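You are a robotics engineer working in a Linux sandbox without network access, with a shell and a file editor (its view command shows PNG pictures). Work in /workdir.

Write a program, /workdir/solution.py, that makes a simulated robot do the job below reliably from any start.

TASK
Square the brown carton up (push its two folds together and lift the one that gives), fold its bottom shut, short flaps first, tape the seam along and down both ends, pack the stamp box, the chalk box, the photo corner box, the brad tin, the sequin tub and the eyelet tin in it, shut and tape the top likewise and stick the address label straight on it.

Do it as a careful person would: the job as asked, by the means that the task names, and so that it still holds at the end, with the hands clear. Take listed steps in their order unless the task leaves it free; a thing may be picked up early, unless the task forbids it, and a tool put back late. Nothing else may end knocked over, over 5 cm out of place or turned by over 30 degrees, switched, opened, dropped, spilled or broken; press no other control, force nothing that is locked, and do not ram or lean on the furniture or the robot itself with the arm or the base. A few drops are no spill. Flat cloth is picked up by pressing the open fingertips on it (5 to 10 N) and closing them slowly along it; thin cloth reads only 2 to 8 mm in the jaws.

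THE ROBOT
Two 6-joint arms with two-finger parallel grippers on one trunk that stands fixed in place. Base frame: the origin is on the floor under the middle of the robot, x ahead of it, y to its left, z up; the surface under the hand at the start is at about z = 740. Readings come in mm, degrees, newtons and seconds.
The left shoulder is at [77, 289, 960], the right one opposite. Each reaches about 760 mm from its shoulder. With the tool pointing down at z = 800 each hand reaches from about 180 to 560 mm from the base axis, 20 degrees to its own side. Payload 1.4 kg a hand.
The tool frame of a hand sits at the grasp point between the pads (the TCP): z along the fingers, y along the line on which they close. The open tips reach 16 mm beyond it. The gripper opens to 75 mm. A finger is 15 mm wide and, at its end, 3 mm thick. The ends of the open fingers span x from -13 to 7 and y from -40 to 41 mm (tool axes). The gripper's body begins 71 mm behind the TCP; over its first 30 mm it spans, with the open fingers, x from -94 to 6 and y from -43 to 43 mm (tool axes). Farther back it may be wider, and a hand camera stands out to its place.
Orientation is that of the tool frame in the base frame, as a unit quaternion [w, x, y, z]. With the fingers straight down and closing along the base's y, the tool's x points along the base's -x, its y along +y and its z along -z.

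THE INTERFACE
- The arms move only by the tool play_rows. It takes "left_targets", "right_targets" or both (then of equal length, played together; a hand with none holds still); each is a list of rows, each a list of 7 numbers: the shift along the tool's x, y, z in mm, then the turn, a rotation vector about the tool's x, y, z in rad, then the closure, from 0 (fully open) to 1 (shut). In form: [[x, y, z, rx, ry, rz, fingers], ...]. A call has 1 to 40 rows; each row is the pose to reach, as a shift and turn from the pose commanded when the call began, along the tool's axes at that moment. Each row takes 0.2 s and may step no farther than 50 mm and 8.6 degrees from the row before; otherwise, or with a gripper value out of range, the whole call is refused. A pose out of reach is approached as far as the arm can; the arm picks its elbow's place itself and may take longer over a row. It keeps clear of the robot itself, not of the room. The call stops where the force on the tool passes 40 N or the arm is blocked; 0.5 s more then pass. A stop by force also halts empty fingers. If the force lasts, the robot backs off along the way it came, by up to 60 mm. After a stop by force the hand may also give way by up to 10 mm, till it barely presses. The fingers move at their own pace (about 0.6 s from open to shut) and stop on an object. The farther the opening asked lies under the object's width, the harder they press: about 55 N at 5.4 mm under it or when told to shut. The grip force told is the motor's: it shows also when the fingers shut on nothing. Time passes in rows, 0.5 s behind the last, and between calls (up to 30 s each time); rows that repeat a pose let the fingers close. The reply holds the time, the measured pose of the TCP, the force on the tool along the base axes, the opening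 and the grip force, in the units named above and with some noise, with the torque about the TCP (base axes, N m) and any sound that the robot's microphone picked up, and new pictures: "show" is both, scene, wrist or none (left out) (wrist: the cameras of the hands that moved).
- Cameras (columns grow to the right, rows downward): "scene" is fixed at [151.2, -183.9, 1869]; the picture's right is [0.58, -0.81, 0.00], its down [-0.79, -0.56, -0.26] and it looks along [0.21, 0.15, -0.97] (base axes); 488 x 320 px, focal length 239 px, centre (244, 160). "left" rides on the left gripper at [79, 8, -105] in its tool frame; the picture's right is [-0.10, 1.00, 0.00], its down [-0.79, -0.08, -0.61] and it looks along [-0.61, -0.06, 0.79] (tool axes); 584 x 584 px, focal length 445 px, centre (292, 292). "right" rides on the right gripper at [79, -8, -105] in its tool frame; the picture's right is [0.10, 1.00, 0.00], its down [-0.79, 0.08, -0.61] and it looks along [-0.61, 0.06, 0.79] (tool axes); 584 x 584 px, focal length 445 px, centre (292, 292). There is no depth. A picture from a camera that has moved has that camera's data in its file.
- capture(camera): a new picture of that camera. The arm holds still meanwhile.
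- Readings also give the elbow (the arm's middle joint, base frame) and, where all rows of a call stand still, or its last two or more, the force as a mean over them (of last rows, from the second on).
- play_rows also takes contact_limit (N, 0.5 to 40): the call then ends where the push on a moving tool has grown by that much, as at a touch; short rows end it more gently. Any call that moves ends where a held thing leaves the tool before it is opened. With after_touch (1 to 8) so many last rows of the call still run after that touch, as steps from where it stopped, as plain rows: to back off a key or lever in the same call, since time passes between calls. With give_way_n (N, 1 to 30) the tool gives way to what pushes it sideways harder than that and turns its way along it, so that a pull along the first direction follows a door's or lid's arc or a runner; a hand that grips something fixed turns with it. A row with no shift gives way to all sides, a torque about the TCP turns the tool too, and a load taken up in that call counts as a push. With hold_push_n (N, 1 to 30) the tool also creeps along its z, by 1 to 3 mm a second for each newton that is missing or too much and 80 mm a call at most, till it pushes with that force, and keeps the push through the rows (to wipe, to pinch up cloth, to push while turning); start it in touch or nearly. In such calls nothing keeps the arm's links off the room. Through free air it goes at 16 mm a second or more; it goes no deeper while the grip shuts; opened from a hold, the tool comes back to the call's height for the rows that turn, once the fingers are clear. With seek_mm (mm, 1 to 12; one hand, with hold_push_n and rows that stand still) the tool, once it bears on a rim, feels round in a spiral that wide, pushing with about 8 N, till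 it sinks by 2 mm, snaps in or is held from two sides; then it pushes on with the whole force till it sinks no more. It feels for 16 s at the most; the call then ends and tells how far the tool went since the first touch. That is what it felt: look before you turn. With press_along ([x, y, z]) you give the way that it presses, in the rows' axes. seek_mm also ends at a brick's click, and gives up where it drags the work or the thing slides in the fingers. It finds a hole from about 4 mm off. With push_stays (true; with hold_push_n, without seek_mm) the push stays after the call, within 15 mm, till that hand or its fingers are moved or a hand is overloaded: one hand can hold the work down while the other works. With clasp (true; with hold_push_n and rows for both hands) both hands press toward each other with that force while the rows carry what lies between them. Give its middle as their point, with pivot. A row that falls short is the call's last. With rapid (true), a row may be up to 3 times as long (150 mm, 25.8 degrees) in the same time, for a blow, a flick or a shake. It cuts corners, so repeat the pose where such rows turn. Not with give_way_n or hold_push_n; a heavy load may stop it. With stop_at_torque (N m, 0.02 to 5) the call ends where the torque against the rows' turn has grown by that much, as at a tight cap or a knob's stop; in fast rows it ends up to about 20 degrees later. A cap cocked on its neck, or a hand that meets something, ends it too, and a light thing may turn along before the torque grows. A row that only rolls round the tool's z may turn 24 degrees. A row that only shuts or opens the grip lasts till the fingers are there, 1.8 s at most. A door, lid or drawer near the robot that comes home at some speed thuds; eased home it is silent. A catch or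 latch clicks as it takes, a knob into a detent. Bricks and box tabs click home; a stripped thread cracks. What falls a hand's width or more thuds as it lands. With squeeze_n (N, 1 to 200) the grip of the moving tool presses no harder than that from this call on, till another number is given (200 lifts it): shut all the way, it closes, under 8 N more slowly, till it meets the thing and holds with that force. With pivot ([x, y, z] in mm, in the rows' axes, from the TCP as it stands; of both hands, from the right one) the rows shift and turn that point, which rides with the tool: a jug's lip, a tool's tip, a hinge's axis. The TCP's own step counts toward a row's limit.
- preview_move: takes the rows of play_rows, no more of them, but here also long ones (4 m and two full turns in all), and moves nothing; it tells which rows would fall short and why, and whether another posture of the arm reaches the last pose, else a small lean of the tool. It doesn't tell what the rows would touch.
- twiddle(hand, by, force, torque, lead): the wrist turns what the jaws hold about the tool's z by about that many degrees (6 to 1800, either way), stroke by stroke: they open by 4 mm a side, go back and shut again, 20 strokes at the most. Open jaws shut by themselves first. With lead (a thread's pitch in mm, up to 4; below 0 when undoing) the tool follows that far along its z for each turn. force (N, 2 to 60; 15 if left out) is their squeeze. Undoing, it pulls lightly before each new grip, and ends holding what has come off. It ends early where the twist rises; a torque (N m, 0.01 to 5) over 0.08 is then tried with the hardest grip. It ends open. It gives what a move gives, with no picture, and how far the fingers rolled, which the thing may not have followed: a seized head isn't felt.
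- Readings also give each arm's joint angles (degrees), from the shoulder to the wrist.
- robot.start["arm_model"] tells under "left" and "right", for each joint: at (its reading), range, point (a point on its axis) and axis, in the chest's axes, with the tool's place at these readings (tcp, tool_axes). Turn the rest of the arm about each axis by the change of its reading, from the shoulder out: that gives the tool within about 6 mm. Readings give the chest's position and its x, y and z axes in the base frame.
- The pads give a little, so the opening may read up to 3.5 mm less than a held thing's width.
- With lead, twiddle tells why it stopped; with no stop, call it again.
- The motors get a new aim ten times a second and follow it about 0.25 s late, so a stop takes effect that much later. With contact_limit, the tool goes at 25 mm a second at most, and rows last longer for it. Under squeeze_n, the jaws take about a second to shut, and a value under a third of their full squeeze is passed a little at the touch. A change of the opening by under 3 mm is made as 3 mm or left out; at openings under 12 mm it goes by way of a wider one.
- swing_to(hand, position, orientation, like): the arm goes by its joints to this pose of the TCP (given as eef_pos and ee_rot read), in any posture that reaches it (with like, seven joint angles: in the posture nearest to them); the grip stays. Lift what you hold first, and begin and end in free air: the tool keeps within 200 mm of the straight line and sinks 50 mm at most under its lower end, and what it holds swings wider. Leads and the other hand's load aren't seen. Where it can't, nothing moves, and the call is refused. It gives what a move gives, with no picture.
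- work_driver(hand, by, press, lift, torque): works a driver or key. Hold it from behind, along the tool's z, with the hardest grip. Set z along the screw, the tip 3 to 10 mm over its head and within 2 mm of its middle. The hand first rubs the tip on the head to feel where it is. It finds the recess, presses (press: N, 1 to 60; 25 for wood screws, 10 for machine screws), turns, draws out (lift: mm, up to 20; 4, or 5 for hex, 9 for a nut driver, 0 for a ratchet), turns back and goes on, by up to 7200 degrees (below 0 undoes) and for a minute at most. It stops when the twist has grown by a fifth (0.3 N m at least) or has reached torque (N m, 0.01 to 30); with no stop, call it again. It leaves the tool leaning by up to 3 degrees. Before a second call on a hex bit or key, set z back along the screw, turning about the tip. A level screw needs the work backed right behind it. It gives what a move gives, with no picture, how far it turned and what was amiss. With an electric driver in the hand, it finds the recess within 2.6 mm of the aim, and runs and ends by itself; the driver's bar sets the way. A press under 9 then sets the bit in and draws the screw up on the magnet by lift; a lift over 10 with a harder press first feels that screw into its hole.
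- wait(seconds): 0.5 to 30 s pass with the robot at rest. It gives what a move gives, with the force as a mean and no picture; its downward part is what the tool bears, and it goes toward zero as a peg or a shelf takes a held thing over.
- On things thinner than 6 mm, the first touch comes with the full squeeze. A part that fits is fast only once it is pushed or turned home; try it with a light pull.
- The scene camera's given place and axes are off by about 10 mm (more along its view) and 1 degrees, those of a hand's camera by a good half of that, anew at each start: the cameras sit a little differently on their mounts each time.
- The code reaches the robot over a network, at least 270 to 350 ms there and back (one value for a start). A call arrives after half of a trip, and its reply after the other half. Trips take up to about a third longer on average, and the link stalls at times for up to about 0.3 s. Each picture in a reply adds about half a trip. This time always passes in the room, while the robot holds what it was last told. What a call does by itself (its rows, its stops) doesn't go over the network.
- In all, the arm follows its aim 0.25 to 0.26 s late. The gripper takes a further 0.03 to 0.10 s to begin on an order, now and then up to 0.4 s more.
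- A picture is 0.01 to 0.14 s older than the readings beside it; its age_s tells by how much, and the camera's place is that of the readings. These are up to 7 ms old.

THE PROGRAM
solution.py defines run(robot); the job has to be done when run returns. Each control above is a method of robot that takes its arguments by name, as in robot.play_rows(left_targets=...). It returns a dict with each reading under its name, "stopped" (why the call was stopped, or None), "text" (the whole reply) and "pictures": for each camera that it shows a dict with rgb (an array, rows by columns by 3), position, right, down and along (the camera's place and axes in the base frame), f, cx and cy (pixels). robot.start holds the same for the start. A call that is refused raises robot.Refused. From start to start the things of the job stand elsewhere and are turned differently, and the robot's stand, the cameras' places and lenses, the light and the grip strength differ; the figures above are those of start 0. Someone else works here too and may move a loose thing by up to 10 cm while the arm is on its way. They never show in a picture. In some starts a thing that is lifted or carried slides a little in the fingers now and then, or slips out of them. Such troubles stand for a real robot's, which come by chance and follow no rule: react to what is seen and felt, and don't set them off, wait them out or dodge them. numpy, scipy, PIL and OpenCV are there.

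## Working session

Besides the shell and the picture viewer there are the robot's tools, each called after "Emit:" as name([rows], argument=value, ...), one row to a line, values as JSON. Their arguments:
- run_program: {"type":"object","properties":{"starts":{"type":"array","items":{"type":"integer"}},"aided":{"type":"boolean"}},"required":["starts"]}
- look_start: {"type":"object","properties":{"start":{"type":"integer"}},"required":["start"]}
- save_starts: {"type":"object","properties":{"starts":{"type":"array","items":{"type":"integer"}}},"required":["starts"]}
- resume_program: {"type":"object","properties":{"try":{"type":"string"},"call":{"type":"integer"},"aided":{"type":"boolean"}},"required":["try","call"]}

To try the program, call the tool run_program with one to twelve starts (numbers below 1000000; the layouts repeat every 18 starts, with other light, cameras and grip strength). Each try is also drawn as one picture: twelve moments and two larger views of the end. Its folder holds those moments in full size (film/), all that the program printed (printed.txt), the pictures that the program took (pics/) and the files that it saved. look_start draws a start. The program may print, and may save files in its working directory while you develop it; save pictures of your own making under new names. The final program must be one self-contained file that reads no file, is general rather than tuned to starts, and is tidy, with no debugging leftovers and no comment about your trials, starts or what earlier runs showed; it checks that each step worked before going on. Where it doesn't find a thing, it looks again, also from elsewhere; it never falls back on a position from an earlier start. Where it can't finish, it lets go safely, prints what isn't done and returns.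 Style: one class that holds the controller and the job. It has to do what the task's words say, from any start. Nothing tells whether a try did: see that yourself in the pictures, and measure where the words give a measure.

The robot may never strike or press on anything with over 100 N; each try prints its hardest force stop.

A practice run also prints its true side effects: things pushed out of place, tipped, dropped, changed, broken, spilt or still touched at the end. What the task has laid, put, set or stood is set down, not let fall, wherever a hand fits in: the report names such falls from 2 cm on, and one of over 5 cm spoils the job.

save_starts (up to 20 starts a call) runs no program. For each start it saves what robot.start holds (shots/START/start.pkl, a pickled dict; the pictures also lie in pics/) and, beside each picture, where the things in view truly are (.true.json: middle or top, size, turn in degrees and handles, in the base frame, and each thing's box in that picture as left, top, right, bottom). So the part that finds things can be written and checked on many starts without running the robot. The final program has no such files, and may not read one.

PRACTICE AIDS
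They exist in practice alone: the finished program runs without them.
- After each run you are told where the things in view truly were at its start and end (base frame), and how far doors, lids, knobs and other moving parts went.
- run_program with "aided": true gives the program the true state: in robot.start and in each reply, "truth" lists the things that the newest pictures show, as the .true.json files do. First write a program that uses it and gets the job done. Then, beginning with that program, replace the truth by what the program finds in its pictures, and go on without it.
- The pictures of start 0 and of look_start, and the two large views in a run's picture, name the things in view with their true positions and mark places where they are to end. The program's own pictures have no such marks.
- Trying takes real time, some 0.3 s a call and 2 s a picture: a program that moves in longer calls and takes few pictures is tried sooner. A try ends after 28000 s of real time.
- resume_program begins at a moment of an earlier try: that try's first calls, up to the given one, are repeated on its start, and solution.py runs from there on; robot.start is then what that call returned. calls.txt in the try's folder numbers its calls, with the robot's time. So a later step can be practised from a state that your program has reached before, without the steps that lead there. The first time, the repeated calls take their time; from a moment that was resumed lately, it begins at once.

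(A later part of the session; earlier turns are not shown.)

```bash
cd /workdir; cat src/f_find.py src/k_pack.py src/l_label.py; cat dev/mk2.sh dev/gs.py dev/g7.py
```

```text
    # ---------------------------------------------------------- finding things

    def find_leaflet(self, views):
        face = lambda place: [corners(leaflet_block(*place))[:4]]
        place, quality = self.fit(views, face, [(self.mat[0] + 280, self.mat[1], 0)], (35, 45, 7), ["paper"], ("leaflet",))
        self.blocks["leaflet"] = leaflet_block(*place)
        return quality > 0.5

    def find_gun(self, views):
        """Finds the gun about where it was, or, given several views, by the red hub of its roll."""
        colours, ignore = ["red"], ("gun",)
        searches = [([gun_place(self.blocks["gun"])], (8, 8, 4), 60)] if "gun" in self.blocks else []
        if len(views) > 1:
            roll = vec(*self.spot(views, colours, GUN_HEIGHT + 25, 75, ignore), 0)
            searches.append(([(*(roll - turn(Z, yaw) @ ROLL)[:2], yaw) for yaw in range(0, 360, 45)], (20, 20, 10), 260))
        for starts, spread, leeway in searches:
            place, quality = self.fit(views, lambda at: placed(GUN_PARTS, *at, GUN_HEIGHT), starts, spread, colours, ignore, leeway)
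            if quality > 0.5:
                self.blocks["gun"] = gun_block(*place)
                return True
        return False

    def find_item(self, name, views, floor=TABLE):
        colour, size = ITEMS[name][:2]
        x, y = self.spot(views, [colour], floor + size[2] / 2, size[0], (name,))
        if is_round(name):
            solid, starts, spread = drum(0, 0, size[0] / 2, 0, size[2]), [(x, y)], (12, 12)
        else:
            solid, starts, spread = cuboid(*np.outer(size[:2], (-0.5, 0.5)), (0, size[2])), [(x, y, a) for a in (0, 60, 120)], (12, 12, 20)
        place, quality = self.fit(views, lambda at: placed([solid], *at, z=floor), starts, spread, [colour], (name,))
        if quality > 0.55:
            self.blocks[name] = Block(vec(*place[:2], floor + size[2] / 2), turn(Z, 0 if is_round(name) else place[2]), size / 2)
        return quality > 0.55

    def find_label(self, views):
        """Finds the feeder, and on it the label, whose free end points toward the robot."""
        ignore = ("feeder",)
        x, y = self.spot(views, ["slate"], TABLE + 45, 120, ignore)
        solid = cuboid(*np.outer(FEEDER_HALF[:2], (-1, 1)), (TABLE, LABEL_HEIGHT))
        (x, y, yaw), quality = self.fit(views, lambda at: placed([solid], *at), [(x, y, 0), (x, y, 45)], (20, 20, 15), ["slate"], ignore)
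        if quality < 0.5:
            return False
        yaw = wrap(yaw, 90)
        self.blocks["feeder"] = Block(vec(x, y, TABLE + FEEDER_HALF[2]), turn(Z, yaw), FEEDER_HALF)
        sheet = cuboid(*np.outer(LABEL_HALF, (-1, 1)), (LABEL_HEIGHT,))
        start = vec(*(vec(x, y, 0) - FEEDER_BEHIND_LABEL * heading(yaw))[:2], yaw)
        place, quality = self.fit(views, lambda at: placed([sheet], *at), [start], (4, 4, 3), ["paper"], ignore, 8)
        self.label = place if quality > 0.5 else None
        self.blocks["feeder label"] = Block(vec(*place[:2], LABEL_HEIGHT), turn(Z, place[2]), vec(*LABEL_HALF, 0) + 4)
        return quality > 0.5

    def find(self, name, views):
        finders = {"leaflet": self.find_leaflet, "gun": self.find_gun, "feeder": self.find_label}
        return finders[name](views) if name in finders else self.find_item(name, views)

    def look_for(self, name):
        """Whether a thing is found where it was last seen, or else anywhere on the table."""
        places = [vec(x, y, TABLE) for y in (-350, 400, 0) for x in (300, 550)]
        if name in self.blocks:
            last = self.blocks[name].centre
            places = [last] + sorted(places, key=lambda place: np.linalg.norm(place - last))
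        for place in places:
            hand = min(HANDS, key=lambda hand: (self.busy(hand), -SIDE[hand] * place[1]))
            bearing = np.degrees(np.arctan2(*(place - self.arm[hand].base)[1::-1]))
            if self.find(name, [self.look(hand, place, 330, bearing + swing, 60) for swing in (-25, 25)]):
                return True
        return False

    def search(self, name):
        if not self.look_for(name):
            raise Trouble(f"the {name} is not found")

    def find_things(self):
        views = self.survey()
        self.calibrate(views)
        for name in [name for name in ("leaflet", "feeder", "gun", *ITEMS) if not self.find(name, views)]:
            self.search(name)
        self.gun_home = gun_place(self.blocks["gun"])

    def fit_box(self, views, guess, widely):
        """The carton that fits the views best, starting from a guess, and how well it does."""
        loose = (guess.upper != 0) & (guess.upper < 30)
        start, spread = [*guess[:3], guess.skew, *guess.upper[loose]], [12, 12, 4, 5] + [8] * loose.sum()

        def box(x):
            upper = guess.upper.copy()
            upper[loose] = x[4:]
            return guess._replace(x=x[0], y=x[1], yaw=x[2], skew=x[3], upper=upper)
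        starts = [start]
        if widely:
            middle = self.spot(views, ["card"], middle_of(guess)[2], 250, ("box",))
            starts, spread = [[*middle, guess.yaw + a, *start[3:]] for a in (0, -45, 45)], 3 * np.array(spread)
        best, quality = self.fit(views, lambda x: carton_parts(box(x)), starts, spread, ["card", "tape"], ("box", *ITEMS))
        return box(best), quality

    def inspect(self, *guesses):
        """Looks at the carton from both sides, and if need be from more; it is as it was, or like one of the guesses, best the first."""
        guesses, views = guesses or (self.box,), []
        hands = [hand for hand in HANDS if not self.busy(hand)]
        for azimuth, elevation in ((50, 55), (15, 50), (85, 50)):
            for hand in hands:
                self.face(hand, middle_of(guesses[0]), 430, -SIDE[hand] * azimuth, elevation)
            views += [self.snap(hand) for hand in hands]
            for widely in (False, True) if len(views) > 1 else ():
                fits = [self.fit_box(views, guess, widely) for guess in guesses]
                box, quality = max(fits, key=lambda found: found[1] + 0.012 * (found is fits[0]))
                if quality > 0.9:
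                    return self.set_box(box)
        raise Trouble("the carton is not as it should be")

    # -------------------------------------------------------------- the packing

    def turn_upright(self):
        """Tips the carton twice, from bottom up to bottom down."""
        self.set_box(facing(self.box, 0))
        while self.box.lower[1] < 45:
            self.turn_over(Y, vec(0, 0, -9.5), self.work_place(0))
            if self.box.tipped[2, 2] < -0.5:
                self.set_box(self.box._replace(tipped=STANDING, upper=OPEN, lower=SHUT))

    def turn_for_packing(self):
        self.drag(self.work_place(-60))

    def look_inside(self):
        """Notes the items that are seen in the open carton and whose place is not known."""
        for hand in HANDS:
            self.rest(OTHER[hand])
            view = self.look(hand, middle_of(self.box), 320, -SIDE[hand] * 45, 80)
            for name, item in ITEMS.items():
                points, areas = self.footprint([view], [item.colour], CARTON_FLOOR + item.size[2], ("box", *ITEMS))
                inside = within(plan_of(self.box), points)
                if name not in self.blocks and areas[inside].sum() > 500:
                    centre = vec(*np.median(points[inside], axis=0), CARTON_FLOOR + item.size[2] / 2)
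                    self.blocks[name] = Block(centre, turn(Z, self.box.yaw), item.size / 2)

    def pack(self, name):
        item = ITEMS[name]
        if name not in self.blocks and not self.carrier(name):
            self.look_inside()
        if name in self.blocks and within(plan_of(self.box), self.blocks[name].centre[:2]):
            return
        if not self.carrier(name) and abs(self.reach_for(name)[2] - item.tilt) > 12:
            self.set_aside(name)
        hand, tilt = self.take_item(name)
        slot = vec(self.box.x, self.box.y, CARTON_FLOOR) + turn(Z, self.box.yaw) @ vec(*item.slot, 0)
        self.set_item_down(hand, slot, self.box.yaw + item.facing, tilt)

    def check_packing(self):
        """Packs once more what is not seen in the carton but somewhere else."""
        for name in filter(self.carrier, ITEMS):
            self.pack(name)
        for name in ITEMS:
            self.blocks.pop(name, None)
        self.look_inside()
        for name in [name for name in ITEMS if name not in self.blocks]:
            if self.look_for(name):
                self.pack(name)
        for name in ITEMS:
            self.blocks.pop(name, None)

    # --------------------------------------------------------------- the label

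    @staticmethod
    def label_aim(point, yaw, pitch, swing, roll, grip=1.0):
        """Fingertips at a point, one over the other, on a label that points along a yaw."""
        R = turn(Z, yaw) @ turn(Y, pitch) @ turn(Z, swing) @ frame(X, roll * Y)
        return Aim(tip_at(point, R), R, grip, NO_PUSH)

    def peeling_aims(self, pitch, swing, roll):
        x, y, yaw = self.label
        lip = vec(x, y, LABEL_HEIGHT) - 33 * heading(yaw)
        return lambda along, up, grip=1.0: self.label_aim(lip + along * heading(yaw) + up * Z, yaw, pitch, swing, roll, grip)

    def laying_aims(self, across, swing, roll):
        middle, yaw = top_of(self.box) + across * heading(self.box.yaw + 90), self.box.yaw
        return lambda along, up, grip=1.0: self.label_aim(middle + along * heading(yaw) + up * Z, yaw, 30, swing, roll, grip)

    def plan_label(self):
        """The pitch for taking the label, the flap to lay it on, and the hand's swing and roll for both."""
        room, over_box = self.room("right", 0.4, ("feeder",), True), self.room("right", 1.0, ("box",), True)

        def rooms(option):
            pitch, across, *hold = option
            peel, lay = self.peeling_aims(pitch, *hold), self.laying_aims(across, *hold)
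            yield from (room(*peel(*step)) for step in ((-5, 0), (-45, 0), (-65, 100)))
            yield from (over_box(*lay(*step)) for step in ((-35, 110), (-40, 7), (-100, 30)))
        options = product(range(20, 61, 5), (-35, 35), range(-45, 46, 5), (-1, 1))
        option, room = roomiest([(0.3 * abs(way[0] - 25) + 0.25 * abs(way[2]) + 0.03 * way[1], way) for way in options], rooms, 20)
        if room < 0:
            raise Trouble("the label is out of reach")
        return option

    def find_laid_label(self):
        """The label's place on the carton's top, or None."""
        top, sheet = top_of(self.box), cuboid(*np.outer(LABEL_HALF, (-1, 1)), (0,))
        starts = [(*(top + across * heading(self.box.yaw + 90))[:2], self.box.yaw) for across in (-35, 35)]
        views = [self.look("left", top, 300, -50, 65)]
        place, quality = self.fit(views, lambda at: placed([sheet], *at, top[2]), starts, (15, 15, 8), ["paper"], ("box",), 60)
        return place if quality > 0.5 else None

    def lay_label(self):
        """Peels the label off the feeder, drapes it along a flap and lets it go while the left hand holds its other end down."""
        self.set_box(facing(self.box, 20))
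        self.rest("right")
        if self.find_laid_label() is not None:
            return
        self.rest("left")
        if not self.carrier("label"):
            self.search("feeder")
        pitch, across, *hold = self.plan_label()
        peel, lay = self.peeling_aims(pitch, *hold), self.laying_aims(across, *hold)
        if not self.carrier("label"):
            self.travel("right", *peel(-45, 0, 0.4)[:3])
            self.go("right", peel(-28, 0, 0.4), speed=60, rest=3, exact=True)
            self.go("right", peel(-5, 0, 0.4), speed=40, rest=3, exact=True)
            self.grip("right", 1.0, squeeze_n=200)
            self.go("right", peel(-15, 15), peel(-42, 50), peel(-65, 100), speed=30, rest=3)
            axes = self.aim["right"].R.T @ turn(Z, self.label[2]) @ turn(Y, pitch)
            self.hold("right", "label", FINGERTIP, axes, LABEL_BALLS, 0.0, np.zeros(3))
        self.travel("right", *lay(-35, 110)[:3])
        self.held["right"] = NOTHING
        self.go("right", lay(-30, 75), speed=50, rest=3, exact=True)
        self.go("right", lay(-26, 55), lay(-33, 35), lay(-39, 18), lay(-40, 7), speed=40, rest=2)
        self.dab(top_of(self.box) + turn(Z, self.box.yaw) @ vec(35, across, 0))
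        self.go("right", lay(-40, 9, 0.85), rest=4)
        self.go("right", lay(-60, 8, 0.85), lay(-80, 10, 0.85), lay(-100, 30, 0.85), speed=30, rest=2)
        self.rest("right")
        self.go("left", Aim(push=NO_PUSH), Aim(self.aim["left"].p + 40 * Z), speed=100)

    def dab(self, point):
        """Presses the left fingertips on a point of the carton's top."""
        room = self.room("left", 0.8, ("box",))
        aim = lambda lean, up, press=0.0: Aim(tip_at(point + up * Z, down(*lean)), down(*lean), 0.8, -press * Z)
        options = [(0.1 * abs(yaw + 40) + 0.2 * abs(tilt - 30), (yaw, tilt)) for yaw in range(-100, 41, 10) for tilt in range(0, 56, 5)]
        lean = roomiest(options, lambda lean: (room(*aim(lean, up)) for up in (0, 30)), 45)[0]
        self.travel("left", *aim(lean, 30)[:3])
        self.go("left", aim(lean, 4), aim(lean, 0, 5), speed=50, rest=3, exact=True)

    def stick_label(self):
        self.lay_label()
        place = self.find_laid_label()
        if place is None:
            raise Trouble("the label is not on the carton")
        for point in placed([cuboid((42, 0, -42), (-20, 20), (0,))], *place, top_of(self.box)[2])[0]:
            self.dab(point)
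            self.go("left", Aim(push=NO_PUSH), Aim(self.aim["left"].p + 35 * Z), speed=100)
        if abs(wrap(place[2] - self.box.yaw, 180)) > 6:
            print("The label is not straight.")
#!/bin/bash
cd /workdir/dev; cat ../src/[a-y]_*.py dev2.py "$@" > /workdir/solution.py; python3 -m py_compile /workdir/solution.py
def steps_until(j,last,verbose={}):
    for i,(tag,f,*args) in enumerate(j.steps()+[('tidy',j.tidy_up)]):
        if getattr(j,'stage',0)<=i<=last:
            j.stage=i;VERBOSE[0]=verbose.get(i,0)
            if not j.attempt(f,*args):print('FAILED',i,tag);break
            j.stage=i+1
    print('time',j.reading['time'])
import builtins
def print(*a,**k):
    s=' '.join(str(x) for x in a)
    with open('dev.txt','a') as f:f.write(s+'\n')
    if s.startswith(('In ','FAILED','Not done','While','The ','Traceback','time')) or 'Error' in s:builtins.print(s[:230] if 'Error' not in s else s)
def gun_err(j,tag):
    if 'truth' not in j.reading:return
    j.note(j.robot.capture(camera='scene'));t=j.robot.T.get('red tape gun')
    if t and t['n']==j.robot.n and 'handles' in t:
        p,R=j.pose('left');h=j.held['left'];G=R@h.axes;o=p+R@h.origin
        print('  gun',tag,'handle',(t['handles'][0]-o)@G,'middle',(t['centre']-o)@G-GUN_MIDDLE,'tilt',t['tilt'])
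    t=j.robot.T.get('carton')
    if t and t['n']==j.robot.n:
        e=min((t['centre']-panels(j.box)[f'box wall {k}'].centre for k in(1,3)),key=np.linalg.norm);print('  boxoff',tag,e@turn(Z,j.box.yaw),round(wrap(t['yaw']-j.box.yaw,180),1))
_roll=Job.roll
def roll(j,*a,**k):
    _roll(j,*a,**k);print('   ',j.robot.n,a[1:3],j.roller().round(),j.steering.round(),np.round(j.reading['left_wrist_force']@turn(Z,j.box.yaw)))
    if a[1:3] in((-131,-44),(-80,12),(80,12)):gun_err(j,a[1])
Job.roll=roll
_bl=Job.bare_length
def bl(j):b=_bl(j);print('  bare',b);return b
Job.bare_length=bl
_cf=Job.crack_folds
def cf(j,d):print('  crack',d);return _cf(j,d)
Job.crack_folds=cf
_li=Job.look_inside
def li(j):_li(j);print('  inside',[n for n in ITEMS if n in j.blocks and within(plan_of(j.box),j.blocks[n].centre[:2])])
Job.look_inside=li
_fl=Job.find_laid_label
def fl(j):p=_fl(j);print('  label',p if p is None else np.r_[(vec(*p[:2],0)-top_of(j.box))@turn(Z,j.box.yaw)[:,:2],p[2]-j.box.yaw]);return p
Job.find_laid_label=fl
_bd=Job.bend
def bd(j,*a):
    g=_bd(j,*a);l=[x[2] for x in j.robot.log[-6:] if x[0]=='play_rows'];print('  bend',a,g,'calls',[round(max(r['left_width'],0) if 'left_targets' in k else r['right_width']) for n,k,r in j.robot.log[-6:] if n=='play_rows']);return g
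Job.bend=bd
def experiment(j):
    steps_until(j,26)
    if j.stage<26:j.attempt(j.tidy_up)
_hf=Job.hold_flaps
def hf(j,*a):
    try:_hf(j,*a)
    finally:print('  held',(j.touch_point('right')-top_of(j.box))@turn(Z,j.box.yaw),vec(*a),'place',j.taping_place)
Job.hold_flaps=hf
```

```bash
cd /workdir; cat dev/dev2.py; grep -n "" runs/123_start2/dev.txt | tail -60 | cut -c1-260
```

```text
import pickle, time, traceback
np.set_printoptions(precision=1,suppress=True,linewidth=170)
A=vec
TUPLES={'Held':Held,'Aim':Aim,'Block':Block,'Arm':Arm,'Carton':Carton,'View':View}
def plain(o):
    if isinstance(o,tuple) and hasattr(o,'_fields'):return ('#',type(o).__name__,[({} if f=='masks' else plain(x)) for f,x in zip(o._fields,o)])
    if isinstance(o,dict):return {k:plain(v) for k,v in o.items()}
    if isinstance(o,(list,tuple)):return type(o)(plain(x) for x in o)
    return o
def rich(o):
    if isinstance(o,tuple) and len(o)==3 and isinstance(o[0],str) and o[0]=='#':return TUPLES[o[1]](*[rich(x) for x in o[2]])
    if isinstance(o,dict):return {k:rich(v) for k,v in o.items()}
    if isinstance(o,(list,tuple)):return type(o)(rich(x) for x in o)
    return o
def dump(j,full=False):return pickle.dumps(plain({k:v for k,v in j.__dict__.items() if k not in('robot','reading') and (full or k!='blind')}))
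class Logged:
    def __init__(s,robot):s.r=robot;s.start=robot.start;s.Refused=robot.Refused;s.log=[('start',{},robot.start)];s.n=0;s.states={};s.fits=[];s.views=[];s.T={}
    def __getattr__(s,name):
        f=getattr(s.r,name)
        def call(**kw):
            s.snap();r=f(**kw);s.n+=1;s.log.append((name,kw,{k:v for k,v in r.items() if k!='pictures'}))
            for t in r.get('truth',[]):s.T[t['name'].replace('brown carton ','').replace('brown ','')]=dict(t,n=s.n)
            ex=[l for l in r['text'].split('\n') if not l.startswith(('stops so far','time','left_','right_','chest','left joints','right joints','pictures'))]
            if ex and name!='capture':print('  TEXT',s.n,' | '.join(ex)[:200])
            return r
        return call
    def snap(s):s.states[s.key()]=dump(s.j)
    def key(s):r=s.j.reading;return (round(r['time'],1),)+tuple(np.round(r['left_eef_pos']))+tuple(np.round(r['right_eef_pos']))
    def save(s):
        s.snap();pickle.dump((s.states,{h:np.packbits(b) for h,b in s.j.blind.items()}),open('states2.pkl','wb'));pickle.dump(dict(log=s.log,views=s.views),open('log.pkl','wb'))
def restore(j,state,blind):
    j.__dict__.update(rich(pickle.loads(state)));j.blind={h:np.unpackbits(b)[:584*584].reshape(584,584)>0 for h,b in blind.items()}
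_snap=Job.snap
def snap(j,hand):
    v=_snap(j,hand)
    if isinstance(j.robot,Logged):j.robot.views.append((j.robot.n,plain(v),dump(j),j.reading.get('truth')))
    return v
Job.snap=snap
def run(robot):
    robot=Logged(robot);j=Job(robot);robot.j=j;j.resumed=False
    if robot.start['time']>0:
        import glob
        k=np.array(robot.key());best=(9,None)
        for f in sorted(glob.glob('/workdir/runs/*/states2.pkl'))[::-1]:
            S,blind=pickle.load(open(f,'rb'))
            for kk,v in S.items():
                d=np.abs(np.array(kk)-k).max()
                if d<best[0]:best=(d,v,blind,f)
            if best[0]<1.1:break
        if best[1] is None:print('NO STATE')
        else:restore(j,*best[1:3]);print('state',best[0],best[3]);j.resumed=True
    try:experiment(j)
    except Exception:print('\n'.join(l for l in traceback.format_exc().split('\n') if not l.startswith('    '))[-700:])
    robot.save()
_fit_box=Job.fit_box
def fit_box(j,V,g,w):
    b,q=_fit_box(j,V,g,w);j.lastq=q
    if q<.9:print(f'    fit n{len(V)} wide{int(w)} q{q:.2f}',vec(*b[:3],b.skew),b.upper)
    return b,q
Job.fit_box=fit_box
def flaps(j):
    T=j.robot.T;f=lambda n:f"{T[n]['now']:.0f}" if n in T and T[n]['n']>j.robot.n-3 else '-'
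    return 'W'+f('left wall')+'/'+f('back wall')+' B'+'/'.join(f(s+' bottom flap') for s in('left','right','front','back'))+' T'+'/'.join(f(s+' top flap') for s in('left','right','front','back'))
_inspect=Job.inspect
def inspect(j,*g):
    _inspect(j,*g);T=j.robot.T;b=j.box;e=''
    if 'carton' in T and T['carton']['n']>j.robot.n-3:
        t=T['carton'];e=min((panels(b)[f'box wall {k}'].centre-t['centre'] for k in(1,3)),key=np.linalg.norm);e=f"err{e} {wrap(b.yaw-t['yaw'],180):.1f}"
    print(f'  [{j.robot.n}] box',vec(*b[:3],b.skew).round(),b.upper.round(),f'q{j.lastq:.2f}',e,flaps(j))
Job.inspect=inspect
def say(j,tag,hands=HANDS):print(f'  [{j.robot.n}] {tag}',*[f"{h[0]} e{j.miss(h).round()} F{np.round(j.reading[h+'_wrist_force'])} w{j.width(h):.0f}" for h in hands])
_attempt=Job.attempt
def attempt(j,step,*a):
    n=j.robot.n
    try:return _attempt(j,step,*a)
    finally:
        if j.robot.n>n:print(f"{step.__name__}{[x for x in a if isinstance(x,str)] or ''} {n}-{j.robot.n}")
Job.attempt=attempt
_play=Job.play
VERBOSE=[0]
def play(j,paths,**k):
    if not VERBOSE[0]:return _play(j,paths,**k)
    try:_play(j,paths,show='scene',**k)
    finally:
        t=j.robot.T.get('carton',{})
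        print(f'  [{j.robot.n}]',*[f"{h[0]}{j.touch_point(h).round()} e{j.miss(h).round()} F{np.round(j.reading[h+'_wrist_force'])}".replace('.','').replace('  ',' ') for h in paths],flaps(j) if VERBOSE[0]>1 else flaps(j).split()[0],*([t['centre'],t['yaw'],t['tilt']] if t.get('n')==j.robot.n else []))
Job.play=play
48:    263 (-60, 12) [-64.  -1.  11.] [4. 3. 0.] [-5.  5. -2.]
49:  TEXT 264 heard: rip, rip
50:    264 (-40, 12) [-42.   1.  10.] [6. 2. 0.] [-5.  5. -3.]
51:  TEXT 265 heard: rip
52:    265 (-20, 12) [-19.   1.  10.] [5. 1. 0.] [-6.  4.  0.]
53:  TEXT 266 heard: rip
54:    266 (0, 12) [ 1.  1. 10.] [4. 1. 0.] [-7.  4.  0.]
55:  TEXT 267 heard: rip
56:    267 (20, 12) [22. -1. 10.] [2. 2. 0.] [-8.  4.  1.]
57:  TEXT 268 heard: rip
58:    268 (40, 12) [42. -1.  9.] [0. 2. 0.] [-9.  5.  0.]
59:  TEXT 269 heard: rip
60:    269 (60, 12) [63. -1.  8.] [-2.  3.  0.] [-10.   4.   1.]
61:  TEXT 270 heard: rip
62:    270 (80, 12) [80. -0.  7.] [-2.  3.  0.] [-12.   5.   1.]
63:  gun 80 handle [ 0.   5.3 -0. ] middle [-0.5  4.6  2.2] tilt 90
64:  boxoff 80 [-3.8  1.6  1. ] 0.0
65:  TEXT 273 heard: rip
66:    273 (94, 10) [95. -1.  7.] [-2.  4.  0.] [-13.   6.  -2.]
67:    274 (104, 10) [105.   1.   6.] [-3.  2.  0.] [-14.   5.  -1.]
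68:    275 (110, 10) [109.   0.   6.] [-2.  2.  0.] [-15.   6.  -1.]
69:    276 (116, 10) [129.   0. -19.] [-13.   2.   0.] [-11.   4.  -5.]
70:    277 (126, -10) [130.   2. -15.] [-0. -1.  0.] [-6.  4. -4.]
71:  TEXT 278 heard: rip
72:    278 (124, -12) [127.   3. -20.] [-0. -4.  6.] [16. -4. -2.]
73:    279 (124, -23) [126.   1. -24.] [-0. -5.  7.] [ 8.  0. -1.]
74:    280 (124, -34) [126.  -1. -28.] [-0. -4.  2.] [ 5.  2. -0.]
75:  TEXT 281 heard: rip
76:    281 (124, -44) [126.  -2. -44.] [-0. -3.  2.] [ 6.  0. -0.]
77:    282 (124, -45) [127.  -3. -46.] [-0. -0.  3.] [ 7. -3. -1.]
78:    283 (124, -45) [127.  -1. -42.] [-0.  0.  1.] [18. -6. -4.]
79:    284 (124, -45) [127.   0. -46.] [-0.  0.  2.] [18. -6. -5.]
80:  TEXT 285 heard: snap
81:    285 (124, -45) [128.  -1. -46.] [-0.  1.  2.] [15. -6. -5.]
82:  [296] box [414.  21.  27.  88.] [90. 90. 90. 90.] q0.98 err[ 1.  -0.4 -1. ] 0.1 W88/92 B93/90/90/90 T-/-/-/-
83:  bare 0
84:tape_seam 228-300
85:  [314] box [390.  14.   2.  88.] [90. 90. 90. 90.] q0.98 err[-0.9  2.4  5.2] 89.7 W88/92 B92/-/90/90 T1/-/1/0
86:  [326] box [383.  11.  -1.  87.] [90. 90. 90. 90.] q0.98 err[0.4 0.3 0. ] 0.3 W-/92 B-/90/-/90 T1/1/1/0
87:turn_upright 300-326
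88:  [339] box [397.  11. -59.  92.] [0. 0. 0. 0.] q0.98 err[ 1.4 -0.8  0. ] 0.8 W88/92 B-/90/-/- T1/1/1/0
89:turn_for_packing 326-339
90:  TEXT 343 right hand out of reach, approached as far as the arm can: row 10 (row 10: the arm would meet the robot's body; short by 11.0 mm and 1.0 degrees)
91:In pack, a move was stopped (a pose was out of reach).
92:  [354] box [394.  14. -59.  92.] [0. 0. 0. 0.] q0.98 err[-0.4  1.4  0. ] 0.6 W88/92 B-/90/-/- T1/1/1/0
93:  TEXT 356 right hand out of reach, approached as far as the arm can: row 10 (row 10: the arm would meet the robot's body; short by 8.0 mm and 1.0 degrees)
94:In pack, a move was stopped (a pose was out of reach).
95:  [367] box [396.  12. -59.  91.] [0. 0. 0. 0.] q0.98 err[0.3 1.  0. ] 0.8 W88/92 B-/90/-/- T1/1/1/0
96:  TEXT 369 right hand out of reach, approached as far as the arm can: row 10 (row 10: the arm would meet the robot's body; short by 13.0 mm and 1.0 degrees)
97:In pack, a move was stopped (a pose was out of reach).
98:  [380] box [395.  14. -59.  92.] [0. 0. 0. 0.] q0.98 err[0.2 1.1 0. ] 0.9 W88/92 B-/90/-/- T1/1/1/0
99:  TEXT 382 right hand out of reach, approached as far as the arm can: row 10 (row 10: the arm would meet the robot's body; short by 8.0 mm and 1.0 degrees)
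100:In pack, a move was stopped (a pose was out of reach).
101:  [393] box [396.  12. -59.  92.] [0. 0. 0. 0.] q0.97 err[ 0.4 -0.1  0. ] 0.6 W88/92 B-/90/-/- T1/1/1/0
102:  TEXT 395 right hand out of reach, approached as far as the arm can: row 10 (row 10: the arm would meet the robot's body; short by 8.0 mm and 1.0 degrees)
103:In pack, a move was stopped (a pose was out of reach).
104:pack['stamp box'] 339-400
105:FAILED 15 packing the stamp box
106:time 1041.0
107:tidy_up 400-418
```

```bash
cd /workdir/dev; cat lib2.py sc.py sc2.py; cat t2.py
```

```text
import pickle,glob,sys,time
exec(compile(''.join(open(f).read() for f in sorted(glob.glob('/workdir/src/[a-y]_*.py'))+['/workdir/dev/dev2.py']),'ALL','exec'))
class Dry:
    Refused=RuntimeError
    def __init__(s,start):
        s.start=start;s.pics=start.get('pictures');s.r={k:v for k,v in start.items() if k not in('pictures','arm_model')};s.n=0;s.cmd={};s.q={};s.T={}
        for h in HANDS:
            w,x,y,z=start[h+'_ee_rot'];s.cmd[h]=(A(*start[h+'_eef_pos']),Rotation.from_quat([x,y,z,w]).as_matrix());s.q[h]=inverse(RATED[h],*s.cmd[h])[0]
    def play_rows(s,**k):
        s.n+=1
        for h in HANDS:
            if h+'_targets' in k:
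                p0,R0=s.cmd[h]
                for r in np.array(k[h+'_targets']):
                    p,R=p0+R0@r[:3],R0@Rotation.from_rotvec(r[3:6]).as_matrix();qc=inverse(RATED[h],p,R)[0]-DROOP;L=lag_limit(qc)-BACKLASH;s.q[h]=np.clip(s.q[h],qc-L,qc+L)
                s.cmd[h]=(p,R);s.put(h,r[6]);n=len(k[h+'_targets'])
        s.r['time']+=n*.2+.8
        return dict(s.r,stopped=None,text='',pictures={})
    def put(s,h,grip):
        p,R=forward(RATED[h],s.q[h])[:2];x,y,z,w=Rotation.from_matrix(R).as_quat();q=np.degrees(s.q[h])*([-1,1,1,1,1,-1] if h=='left' else [1,1,1,1,-1,1])+[0,0,90,0,90,0]
        s.r.update({h+'_eef_pos':list(p),h+'_ee_rot':[w,x,y,z],h+'_joint angles':list(np.insert(q,2,0)),h+'_width':75*(1-grip)})
    def swing_to(s,**k):return s.capture()
    def capture(s,**k):s.n+=1;return dict(s.r,stopped=None,text='',pictures=s.pics)
    def wait(s,seconds):s.r['time']+=seconds;return s.capture()
def dry(n):return Job(Dry(pickle.load(open(f'/workdir/shots/{n}/start.pkl','rb'))))
def loadrun(run):
    d=glob.glob(f'/workdir/runs/{run}*')[0];L=pickle.load(open(d+'/log.pkl','rb'));S,blind=pickle.load(open(d+'/states2.pkl','rb'));return L,S,blind
def job_at(run,idx=-1):
    L,S,blind=loadrun(run);r=dict(L['log'][0][2])
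    for l in (L['log'][:idx+1] if idx>=0 else L['log']):r.update(l[2])
    j=Job(Dry(r));restore(j,S[(round(r['time'],1),)+tuple(np.round(r['left_eef_pos']))+tuple(np.round(r['right_eef_pos']))],blind)
    for h in HANDS:j.robot.cmd[h]=forward(RATED[h],j.command[h])[:2]
    return j
def truths(L):return {t['name'].replace('brown carton ','').replace('brown ',''):t for l in L['log'] for t in l[2].get('truth',[])}
def project(j,v,P):
    eye,ax=j.camera(v);s=(np.atleast_2d(P)-eye)@ax;f,cx,cy=v.lens
    return s[:,:2]/np.maximum(s[:,2:],1e-3)*f+[cx-.5,cy-.5],s[:,2]
EDG=[(a,b) for a in range(8) for b in range(a) if bin(a^b).count('1')==1]
def overlay(j,v,blocks=None,parts=(),mask=None):
    im=v.rgb.copy()
    if mask:m=j.mask(v,mask);im[m&~ndimage.binary_erosion(m)]=(255,0,255)
    for n,b in (j.blocks if blocks is None else blocks).items():
        if n=='table':continue
        C=corners(b)
        for a,c in EDG:
            uv,z=project(j,v,np.linspace(C[a],C[c],30));uv=uv[z>30]
            if len(uv)>1:cv2.polylines(im,[np.round(np.clip(uv,-3000,3000)*8).astype(np.int32)],False,(0,255,255),1,cv2.LINE_AA,3)
    for p in parts:
        uv,z=project(j,v,p)
        if z.min()>20:cv2.polylines(im,[np.round(cv2.convexHull(uv.astype(np.float32))*8).astype(np.int32)],True,(0,0,255),1,cv2.LINE_AA,3)
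    return im
def show(ims,cols=3,scale=.7,out='/workdir/v/a.png'):
    ims=[cv2.resize(i,None,fx=scale,fy=scale,interpolation=cv2.INTER_AREA) for i in ims];ims+=[ims[0]*0]*(-len(ims)%cols)
    cv2.imwrite(out,np.vstack([np.hstack(ims[i:i+cols]) for i in range(0,len(ims),cols)])[...,::-1])
def alltruth(run):
    L,_,_=loadrun(run);return truths(L)
def views_of(run):return [rich(v[1]) for v in loadrun(run)[0]['views']]
def found(run):
    "job after the survey, with all things found (cached)"
    import os
    j=job_at(run,33);f=f'/workdir/dev/cache/{run}.pkl';os.makedirs('/workdir/dev/cache',exist_ok=True)
    if not os.path.exists(f):
        k=job_at(run,33);L,S,blind=loadrun(run);V=views_of(run)[:16];k.arm=dict(RATED);k.blocks={'table':k.blocks['table']}
        k.mount=rich(pickle.loads(L['views'][15][2]))['mount'];k.calibrate(V)
        print([k.find(n,V) for n in('leaflet','feeder','gun',*ITEMS)]);k.gun_home=gun_place(k.blocks['gun']);pickle.dump(dump(k),open(f,'wb'))
    j.__dict__.update(rich(pickle.loads(pickle.load(open(f,'rb')))));return j
AUD={};TRACE=[]
def make_dry():
    Job.snap=lambda j,h:None;Job.find=lambda j,n,v:True;Job.miss=lambda j,h:np.zeros(3);Job.heard=lambda j,s:True
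    Job.touch_point=lambda j,h:j.aim[h].p+j.aim[h].R@j.contact[h]
    def insp(j,*g):
        g=g[0] if g else j.box
        for h in HANDS:
            if not j.busy(h):j.face(h,middle_of(g),430,-SIDE[h]*50,55)
        j.set_box(g)
    Job.inspect=insp;Job.seize=lambda j,h,n,w,f:j.grip(h,1.0)
    Job.bare_length=lambda j:0*len([j.look(*s) or 0 for s in [('right',top_of(j.box)-114*heading(j.box.yaw)-40*Z,300,j.box.yaw+20,50),('left',top_of(j.box)+114*heading(j.box.yaw)-40*Z,280,j.box.yaw-125,40)]])
    Job.check_packing=lambda j:[j.blocks.pop(n) for n in ITEMS];Job.follow_near_end=lambda j,p:j.set_box(j.box._replace(upper=SHUT))
    def fl(j):
        j.nl=getattr(j,'nl',0)+1;j.look('left',top_of(j.box),300,-50,65);return vec(*top_of(j.box)[:2],j.box.yaw) if j.nl%2==0 else None
    Job.find_laid_label=fl
    Job.roller=lambda j:(j.touch_point('left')-top_of(j.box))@turn(Z,j.box.yaw)-(20*Z if (j.touch_point('left')-top_of(j.box))@heading(j.box.yaw)>120 and j.aim['left'].push[2]<-4 else 0)
    play=Job.play
    def audited(j,paths,**k):
        rows={h:j.commands(h,p) for h,p in paths.items()}
        names=[n for n in j.blocks if not n.startswith(('box','table'))]
        for i in range(1,len(next(iter(rows.values())))):
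            B={};C={}
            for h in HANDS:
                c,_,a=rows[h][i] if h in rows else (j.command[h],0,j.aim[h]);q,r=inverse(j.arm[h],a.p,a.R)
                B[h]=arm_balls(j.arm[h],q,np.vstack([hand_balls(a.grip),j.held[h].balls]));C[h]=arm_balls(RATED[h],c,hand_balls(a.grip))
                if h in rows:
                    AUD['joint']=min(AUD.get('joint',99),r);AUD['robot']=min(AUD.get('robot',99),gap_to_robot(j.arm[h],B[h]))
                    for n in names:AUD[n]=min(AUD.get(n,99),gap_to_blocks(B[h],stacked([j.blocks[n]])))
            AUD['arms']=min(AUD.get('arms',99),gap_between(*B.values()));AUD['cmd']=min(AUD.get('cmd',99),gap_between(*C.values())-30)
            if TRACE and gap_between(*C.values())-30<TRACE[0]:
                D=cdist(C['left'][:,:3],C['right'][:,:3])-C['left'][:,3:]-C['right'][:,3];import inspect
                kk=([f.function for f in inspect.stack()[1:7] if f.function not in('move','go','both','play','<module>')][:2],j.robot.n)
                TRACE.append((kk,round(D.min()),[int(x) for x in np.unravel_index(D.argmin(),D.shape)],round(gap_between(*B.values()))))
        return play(j,paths,**k)
    Job.play=audited
def do(j,name,*a,lim=12):
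    AUD.clear();t=time.time();t0=j.reading['time']
    try:getattr(j,name)(*a);e=''
    except Trouble as x:e='TROUBLE '+str(x)
    low={k:round(v) for k,v in AUD.items() if v<(3 if k=='joint' else lim)}
    if AUD or e:print(f"  {name}{[x for x in a if isinstance(x,str)] or ''} {j.reading['time']-t0:.0f}s cpu{time.time()-t:.0f}",low or '',e)
    return not e
def rows_of(run,n,hand):
    "joint commands of call n"
    L,_,_=loadrun(run);j=job_at(run,n-1);p0,R0=forward(RATED[hand],j.command[hand])[:2]
    return j,[(inverse(RATED[hand],p0+R0@r[:3],R0@Rotation.from_rotvec(r[3:6]).as_matrix())[0],r[6]) for r in np.array(L['log'][n][1][hand+'_targets'])]
RUNS={0:'104_start0',2:'104_start2',4:'104_start4',5:'104_start5',10:'099_start10',**{k:f'105_start{k}' for k in(1,3,6,7,8,9,11,12,13,14,15,16)}}
def loadrun(run):
    d=(glob.glob(f'/workdir/runs/{run}')+glob.glob(f'/workdir/runs/{run}_*'))[0];L=pickle.load(open(d+'/log.pkl','rb'));S,blind=pickle.load(open(d+'/states2.pkl','rb'));return L,S,blind
def surveyed(run):
    k=job_at(run,33);L,S,blind=loadrun(run);V=[rich(v[1]) for v in L['views'][:16]];k.arm=dict(RATED);k.blocks={'table':k.blocks['table']}
    k.mount=rich(pickle.loads(L['views'][15][2]))['mount'];T={t['name']:t for l in L['log'][:34] for t in l[2].get('truth',[])};return k,V,T
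def found(run):
    run=RUNS.get(run,run);j=job_at(run,33);j.__dict__.update(rich(pickle.loads(pickle.load(open(f'/workdir/dev/cache/{run}.pkl','rb')))));j.blocks['feeder label']=Block(vec(*j.label[:2],LABEL_HEIGHT),turn(Z,j.label[2]),vec(*LABEL_HALF,0)+4);return j
def dry_at(r,i):
    j=found(r);st,rd,cmd,q=pickle.load(open(f'/workdir/dev/cache/dry{r}_{i}.pkl','rb'));j.__dict__.update(rich(pickle.loads(st)));j.reading=rd;j.robot.r=dict(rd);j.robot.cmd=cmd;j.robot.q=q;return j

def calibrated(k):
    j,V,T=surveyed(RUNS[k]);st,bl=pickle.load(open(f'/workdir/dev/cache/cal{k}.pkl','rb'));restore(j,st,bl);return j,V,T
exec(open('lib2.py').read())
import os
out=[]
for d in sorted(glob.glob('/workdir/runs/1[0-9][0-9]_*')):
    if not os.path.exists(d+'/log.pkl'):continue
    try:L=pickle.load(open(d+'/log.pkl','rb'))
    except Exception:continue
    r={}
    for n,l in enumerate(L['log']):
        r.update(l[2])
        for m in re.finditer(r"(left|right) hand out of reach.*?row (\d+) \(row \d+: (.*?); short by ([\d.]+) mm and ([\d.]+)",l[2].get('text','')):
            j=Job(Dry(dict(r)));out.append((os.path.basename(d),n,m[1],m[3],float(m[4]),float(m[5]),{h:j.joints(h) for h in HANDS},{h:1-j.width(h)/75 for h in HANDS}))
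pickle.dump(out,open('cache/sc.pkl','wb'))
exec(open('lib2.py').read())
for run,n,h,why,mm,dg,q,g in pickle.load(open('cache/sc.pkl','rb')):
    B={k:arm_balls(RATED[k],q[k],hand_balls(round(g[k],2))) for k in HANDS};a,b=B[h],B[OTHER[h]]
    if 'other' in why:
        D=cdist(a[:,:3],b[:,:3])-a[:,3:]-b[:,3];i=np.unravel_index(D.argmin(),D.shape);print(run,n,h,'arm',mm,dg,round(D.min()),i)
    elif 'body' in why:
        up=np.vstack([a[-4:]+[0,0,0,15],[*(RATED[h].base+15*X),62]]);D=cdist(a[:-14,:3],up[:,:3])-a[:-14,3:]-up[:,3];i=np.unravel_index(D.argmin(),D.shape)
        gs=[gap_to_blocks(a[k:k+1],ROBOT) for k in range(len(a))];k=np.argmin(gs);print(run,n,h,'body',mm,dg,'blocks',round(gs[k]),k,a[k,:3].round(),'self',round(D.min()),i,np.degrees(q[h]).round())
    else:print(run,n,h,why[:30],mm,dg,np.degrees(q[h]).round())
exec(open('lib2.py').read())
J=[(r,found(int(r))) for r in sys.argv[3:]];make_dry();a,b=int(sys.argv[1]),int(sys.argv[2])
Job.pinch.__globals__['DRY']=1;_w=Job.width;Job.width=lambda j,h:max(_w(j,h),3)
def srch(j,n):pass
Job.search=srch;Job.heard=lambda j,s:True
_pt=Job.plan_taping
def pt(j,s,l):
    _c=climb;R=[]
    def c(*a):r=_c(*a);R.append(r[1]);return r
    globals()['climb']=c
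    try:x=_pt(j,s,l)
    finally:globals()['climb']=_c
    if 1:NOTE.append(f'tape{x.round()} r{max(R):.0f}'.replace('.','').replace('  ',' '))
    return x
Job.plan_taping=pt
for nm in('shift_item','set_aside'):
    def w(f,nm=nm):
        def g(j,n):NOTE.append(nm[:5]+':'+n[:2]);return f(j,n)
        return g
    setattr(Job,nm,w(getattr(Job,nm)))
_rm=roomiest
def roomiest(o,r,*a):
    import inspect
    x=_rm(o,r,*a)
    if inspect.stack()[1].function=='hold_flaps':NOTE.append(f'press{x[0]}r{x[1]:.0f}')
    return x
_pl=Job.plan_label
def pl(j):o=_pl(j);NOTE.append(f'label{o}');return o
Job.plan_label=pl
import os
if os.environ.get('TR'):TRACE.append(float(os.environ['TR']))
for r,j in J:
    NOTE=[];t0=time.time()
    for i,(tag,f,*args) in enumerate(j.steps()+[('gun',j.tidy_up)]):
        if i==0:continue
        fn=f'cache/dry{r}_{i}.pkl'
        if i<a:continue
        if i==a and a>1:
            st,rd,cmd,q=pickle.load(open(fn,'rb'));j.__dict__.update(rich(pickle.loads(st)));j.reading=rd;j.robot.r=dict(rd);j.robot.cmd=cmd;j.robot.q=q
        pickle.dump((dump(j),{k:v for k,v in j.reading.items() if k not in('pictures','arm_model')},j.robot.cmd,j.robot.q),open(fn,'wb'))
        if i>b:break
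        AUD.clear()
        try:f(*args);e=''
        except Trouble as x:
            e=' TROUBLE '+str(x)+str([t.name for t in traceback.extract_tb(x.__traceback__)][1:-2])
        low={k[:5]:round(v) for k,v in AUD.items() if v<(1 if k=='joint' else 4 if k in ITEMS or k in('gun','feeder') else 8) and not(args and k==args[0]) and not(k=='gun' and 'gun' in f.__name__+tag or k=='gun' and 'tap' in tag) and not(k=='feeder' and 'label' in tag)}
        if low or e:NOTE.append(f"<{i} {f.__name__[:12]} {low or ''}{e}>".replace("'",''))
        if e:break
    print(r,*NOTE,f"{j.reading['time']:.0f}s cpu{time.time()-t0:.0f}",flush=True)
    for k in {str(t[0]) for t in TRACE[1:]}:print('    ',k,min([t[1:] for t in TRACE[1:] if str(t[0])==k]))
    del TRACE[1:]
```

```bash
cd /workdir/dev; OMP_NUM_THREADS=1 python3 sc.py; OMP_NUM_THREADS=1 python3 sc2.py | grep -v " arm " | tail -32 | cut -c1-200; cat sc3.py
```

```text
104_start0 53 right body 2.0 6.0 blocks 45 42 [ 144. -314.  952.] self -11 (np.int64(41), np.int64(4)) [  6. -10.  54.  38.   3.  -7.]
107_start0 44 left body 10.0 2.0 blocks 22 42 [190. 135. 815.] self 81 (np.int64(36), np.int64(4)) [-45.   8.  83. -69.  33. -24.]
107_start0 53 left body 11.0 4.0 blocks 13 42 [183. 138. 823.] self 87 (np.int64(36), np.int64(4)) [-44.   1.  80. -54.  29. -25.]
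107_start0 54 left body 5.0 2.0 blocks 14 42 [184. 136. 824.] self 87 (np.int64(36), np.int64(4)) [-44.   1.  80. -54.  28. -25.]
114_start5 406 right joint 4 at its end (1 is at th 17.0 2.0 [ 19.   6.  -5.  86.  18. -34.]
114_start5 407 right joint 4 at its end (1 is at th 8.0 8.0 [ 20.   6.  -5.  86.  17. -33.]
116_start2 303 right body 11.0 1.0 blocks 26 26 [ 194. -325.  901.] self 58 (np.int64(41), np.int64(4)) [  4.  -1.  58.  41. -15. -52.]
116_start2 314 right body 6.0 1.0 blocks 24 26 [ 193. -324.  902.] self 57 (np.int64(41), np.int64(4)) [  4.  -1.  58.  41. -15. -51.]
116_start2 325 right body 7.0 1.0 blocks 26 26 [ 194. -325.  902.] self 58 (np.int64(26), np.int64(4)) [  4.  -1.  58.  41. -15. -52.]
116_start2 336 right body 9.0 1.0 blocks 25 26 [ 193. -325.  905.] self 56 (np.int64(26), np.int64(4)) [  3.  -2.  58.  42. -15. -52.]
123_start2 343 right body 11.0 1.0 blocks 26 26 [ 194. -323.  904.] self 56 (np.int64(41), np.int64(4)) [  4.  -1.  58.  42. -15. -51.]
123_start2 356 right body 8.0 1.0 blocks 24 26 [ 192. -325.  904.] self 55 (np.int64(26), np.int64(4)) [  3.  -1.  58.  42. -15. -52.]
123_start2 369 right body 13.0 1.0 blocks 25 26 [ 193. -321.  903.] self 54 (np.int64(41), np.int64(4)) [  5.  -1.  58.  42. -15. -50.]
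123_start2 382 right body 8.0 1.0 blocks 25 26 [ 194. -324.  901.] self 57 (np.int64(41), np.int64(4)) [  4.  -0.  58.  41. -15. -51.]
123_start2 395 right body 8.0 1.0 blocks 24 26 [ 193. -325.  902.] self 57 (np.int64(26), np.int64(4)) [  4.  -1.  59.  41. -15. -52.]
exec(open('lib2.py').read())
for run,n,h,row in (('121_start9',10,'left',32),('116_start8',543,'left',2),('114_start5',404,'left',None)):
    L,_,_=loadrun(run);row=row or int(re.search(r'row (\d+)',L['log'][n][2]['text'])[1])
    j,rows=rows_of(run,n,h);o=OTHER[h]
    qo=rows_of(run,n,o)[1][row-1][0] if o+'_targets' in L['log'][n][1] else j.command[o]
    b=arm_balls(RATED[o],qo,hand_balls(j.aim[o].grip))
    for k in range(max(0,row-4),min(row+1,len(rows))):
        a=arm_balls(RATED[h],rows[k][0],hand_balls(rows[k][1]));D=cdist(a[:,:3],b[:,:3])-a[:,3:]-b[:,3]
        print(run,k+1,'row' if k+1==row else '   ',[(int(D[:,c].argmin()),c,round(D[:,c].min())) for c in np.argsort(D.min(0))[:4].tolist()])
j,rows=rows_of('116_start5',172,'right');print(np.degrees(j.command['right']),np.degrees(j.joints('right')));print(*[np.degrees(r[0]) for r in rows[:3]],sep='\n');L,_,_=loadrun('116_start5');print(np.array(L['log'][172][1]['right_targets'][:2]).round(3).tolist())
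for k in (169,170,171,172):print(k,L['log'][k][0],L['log'][k][2]['right_joint angles'])
```

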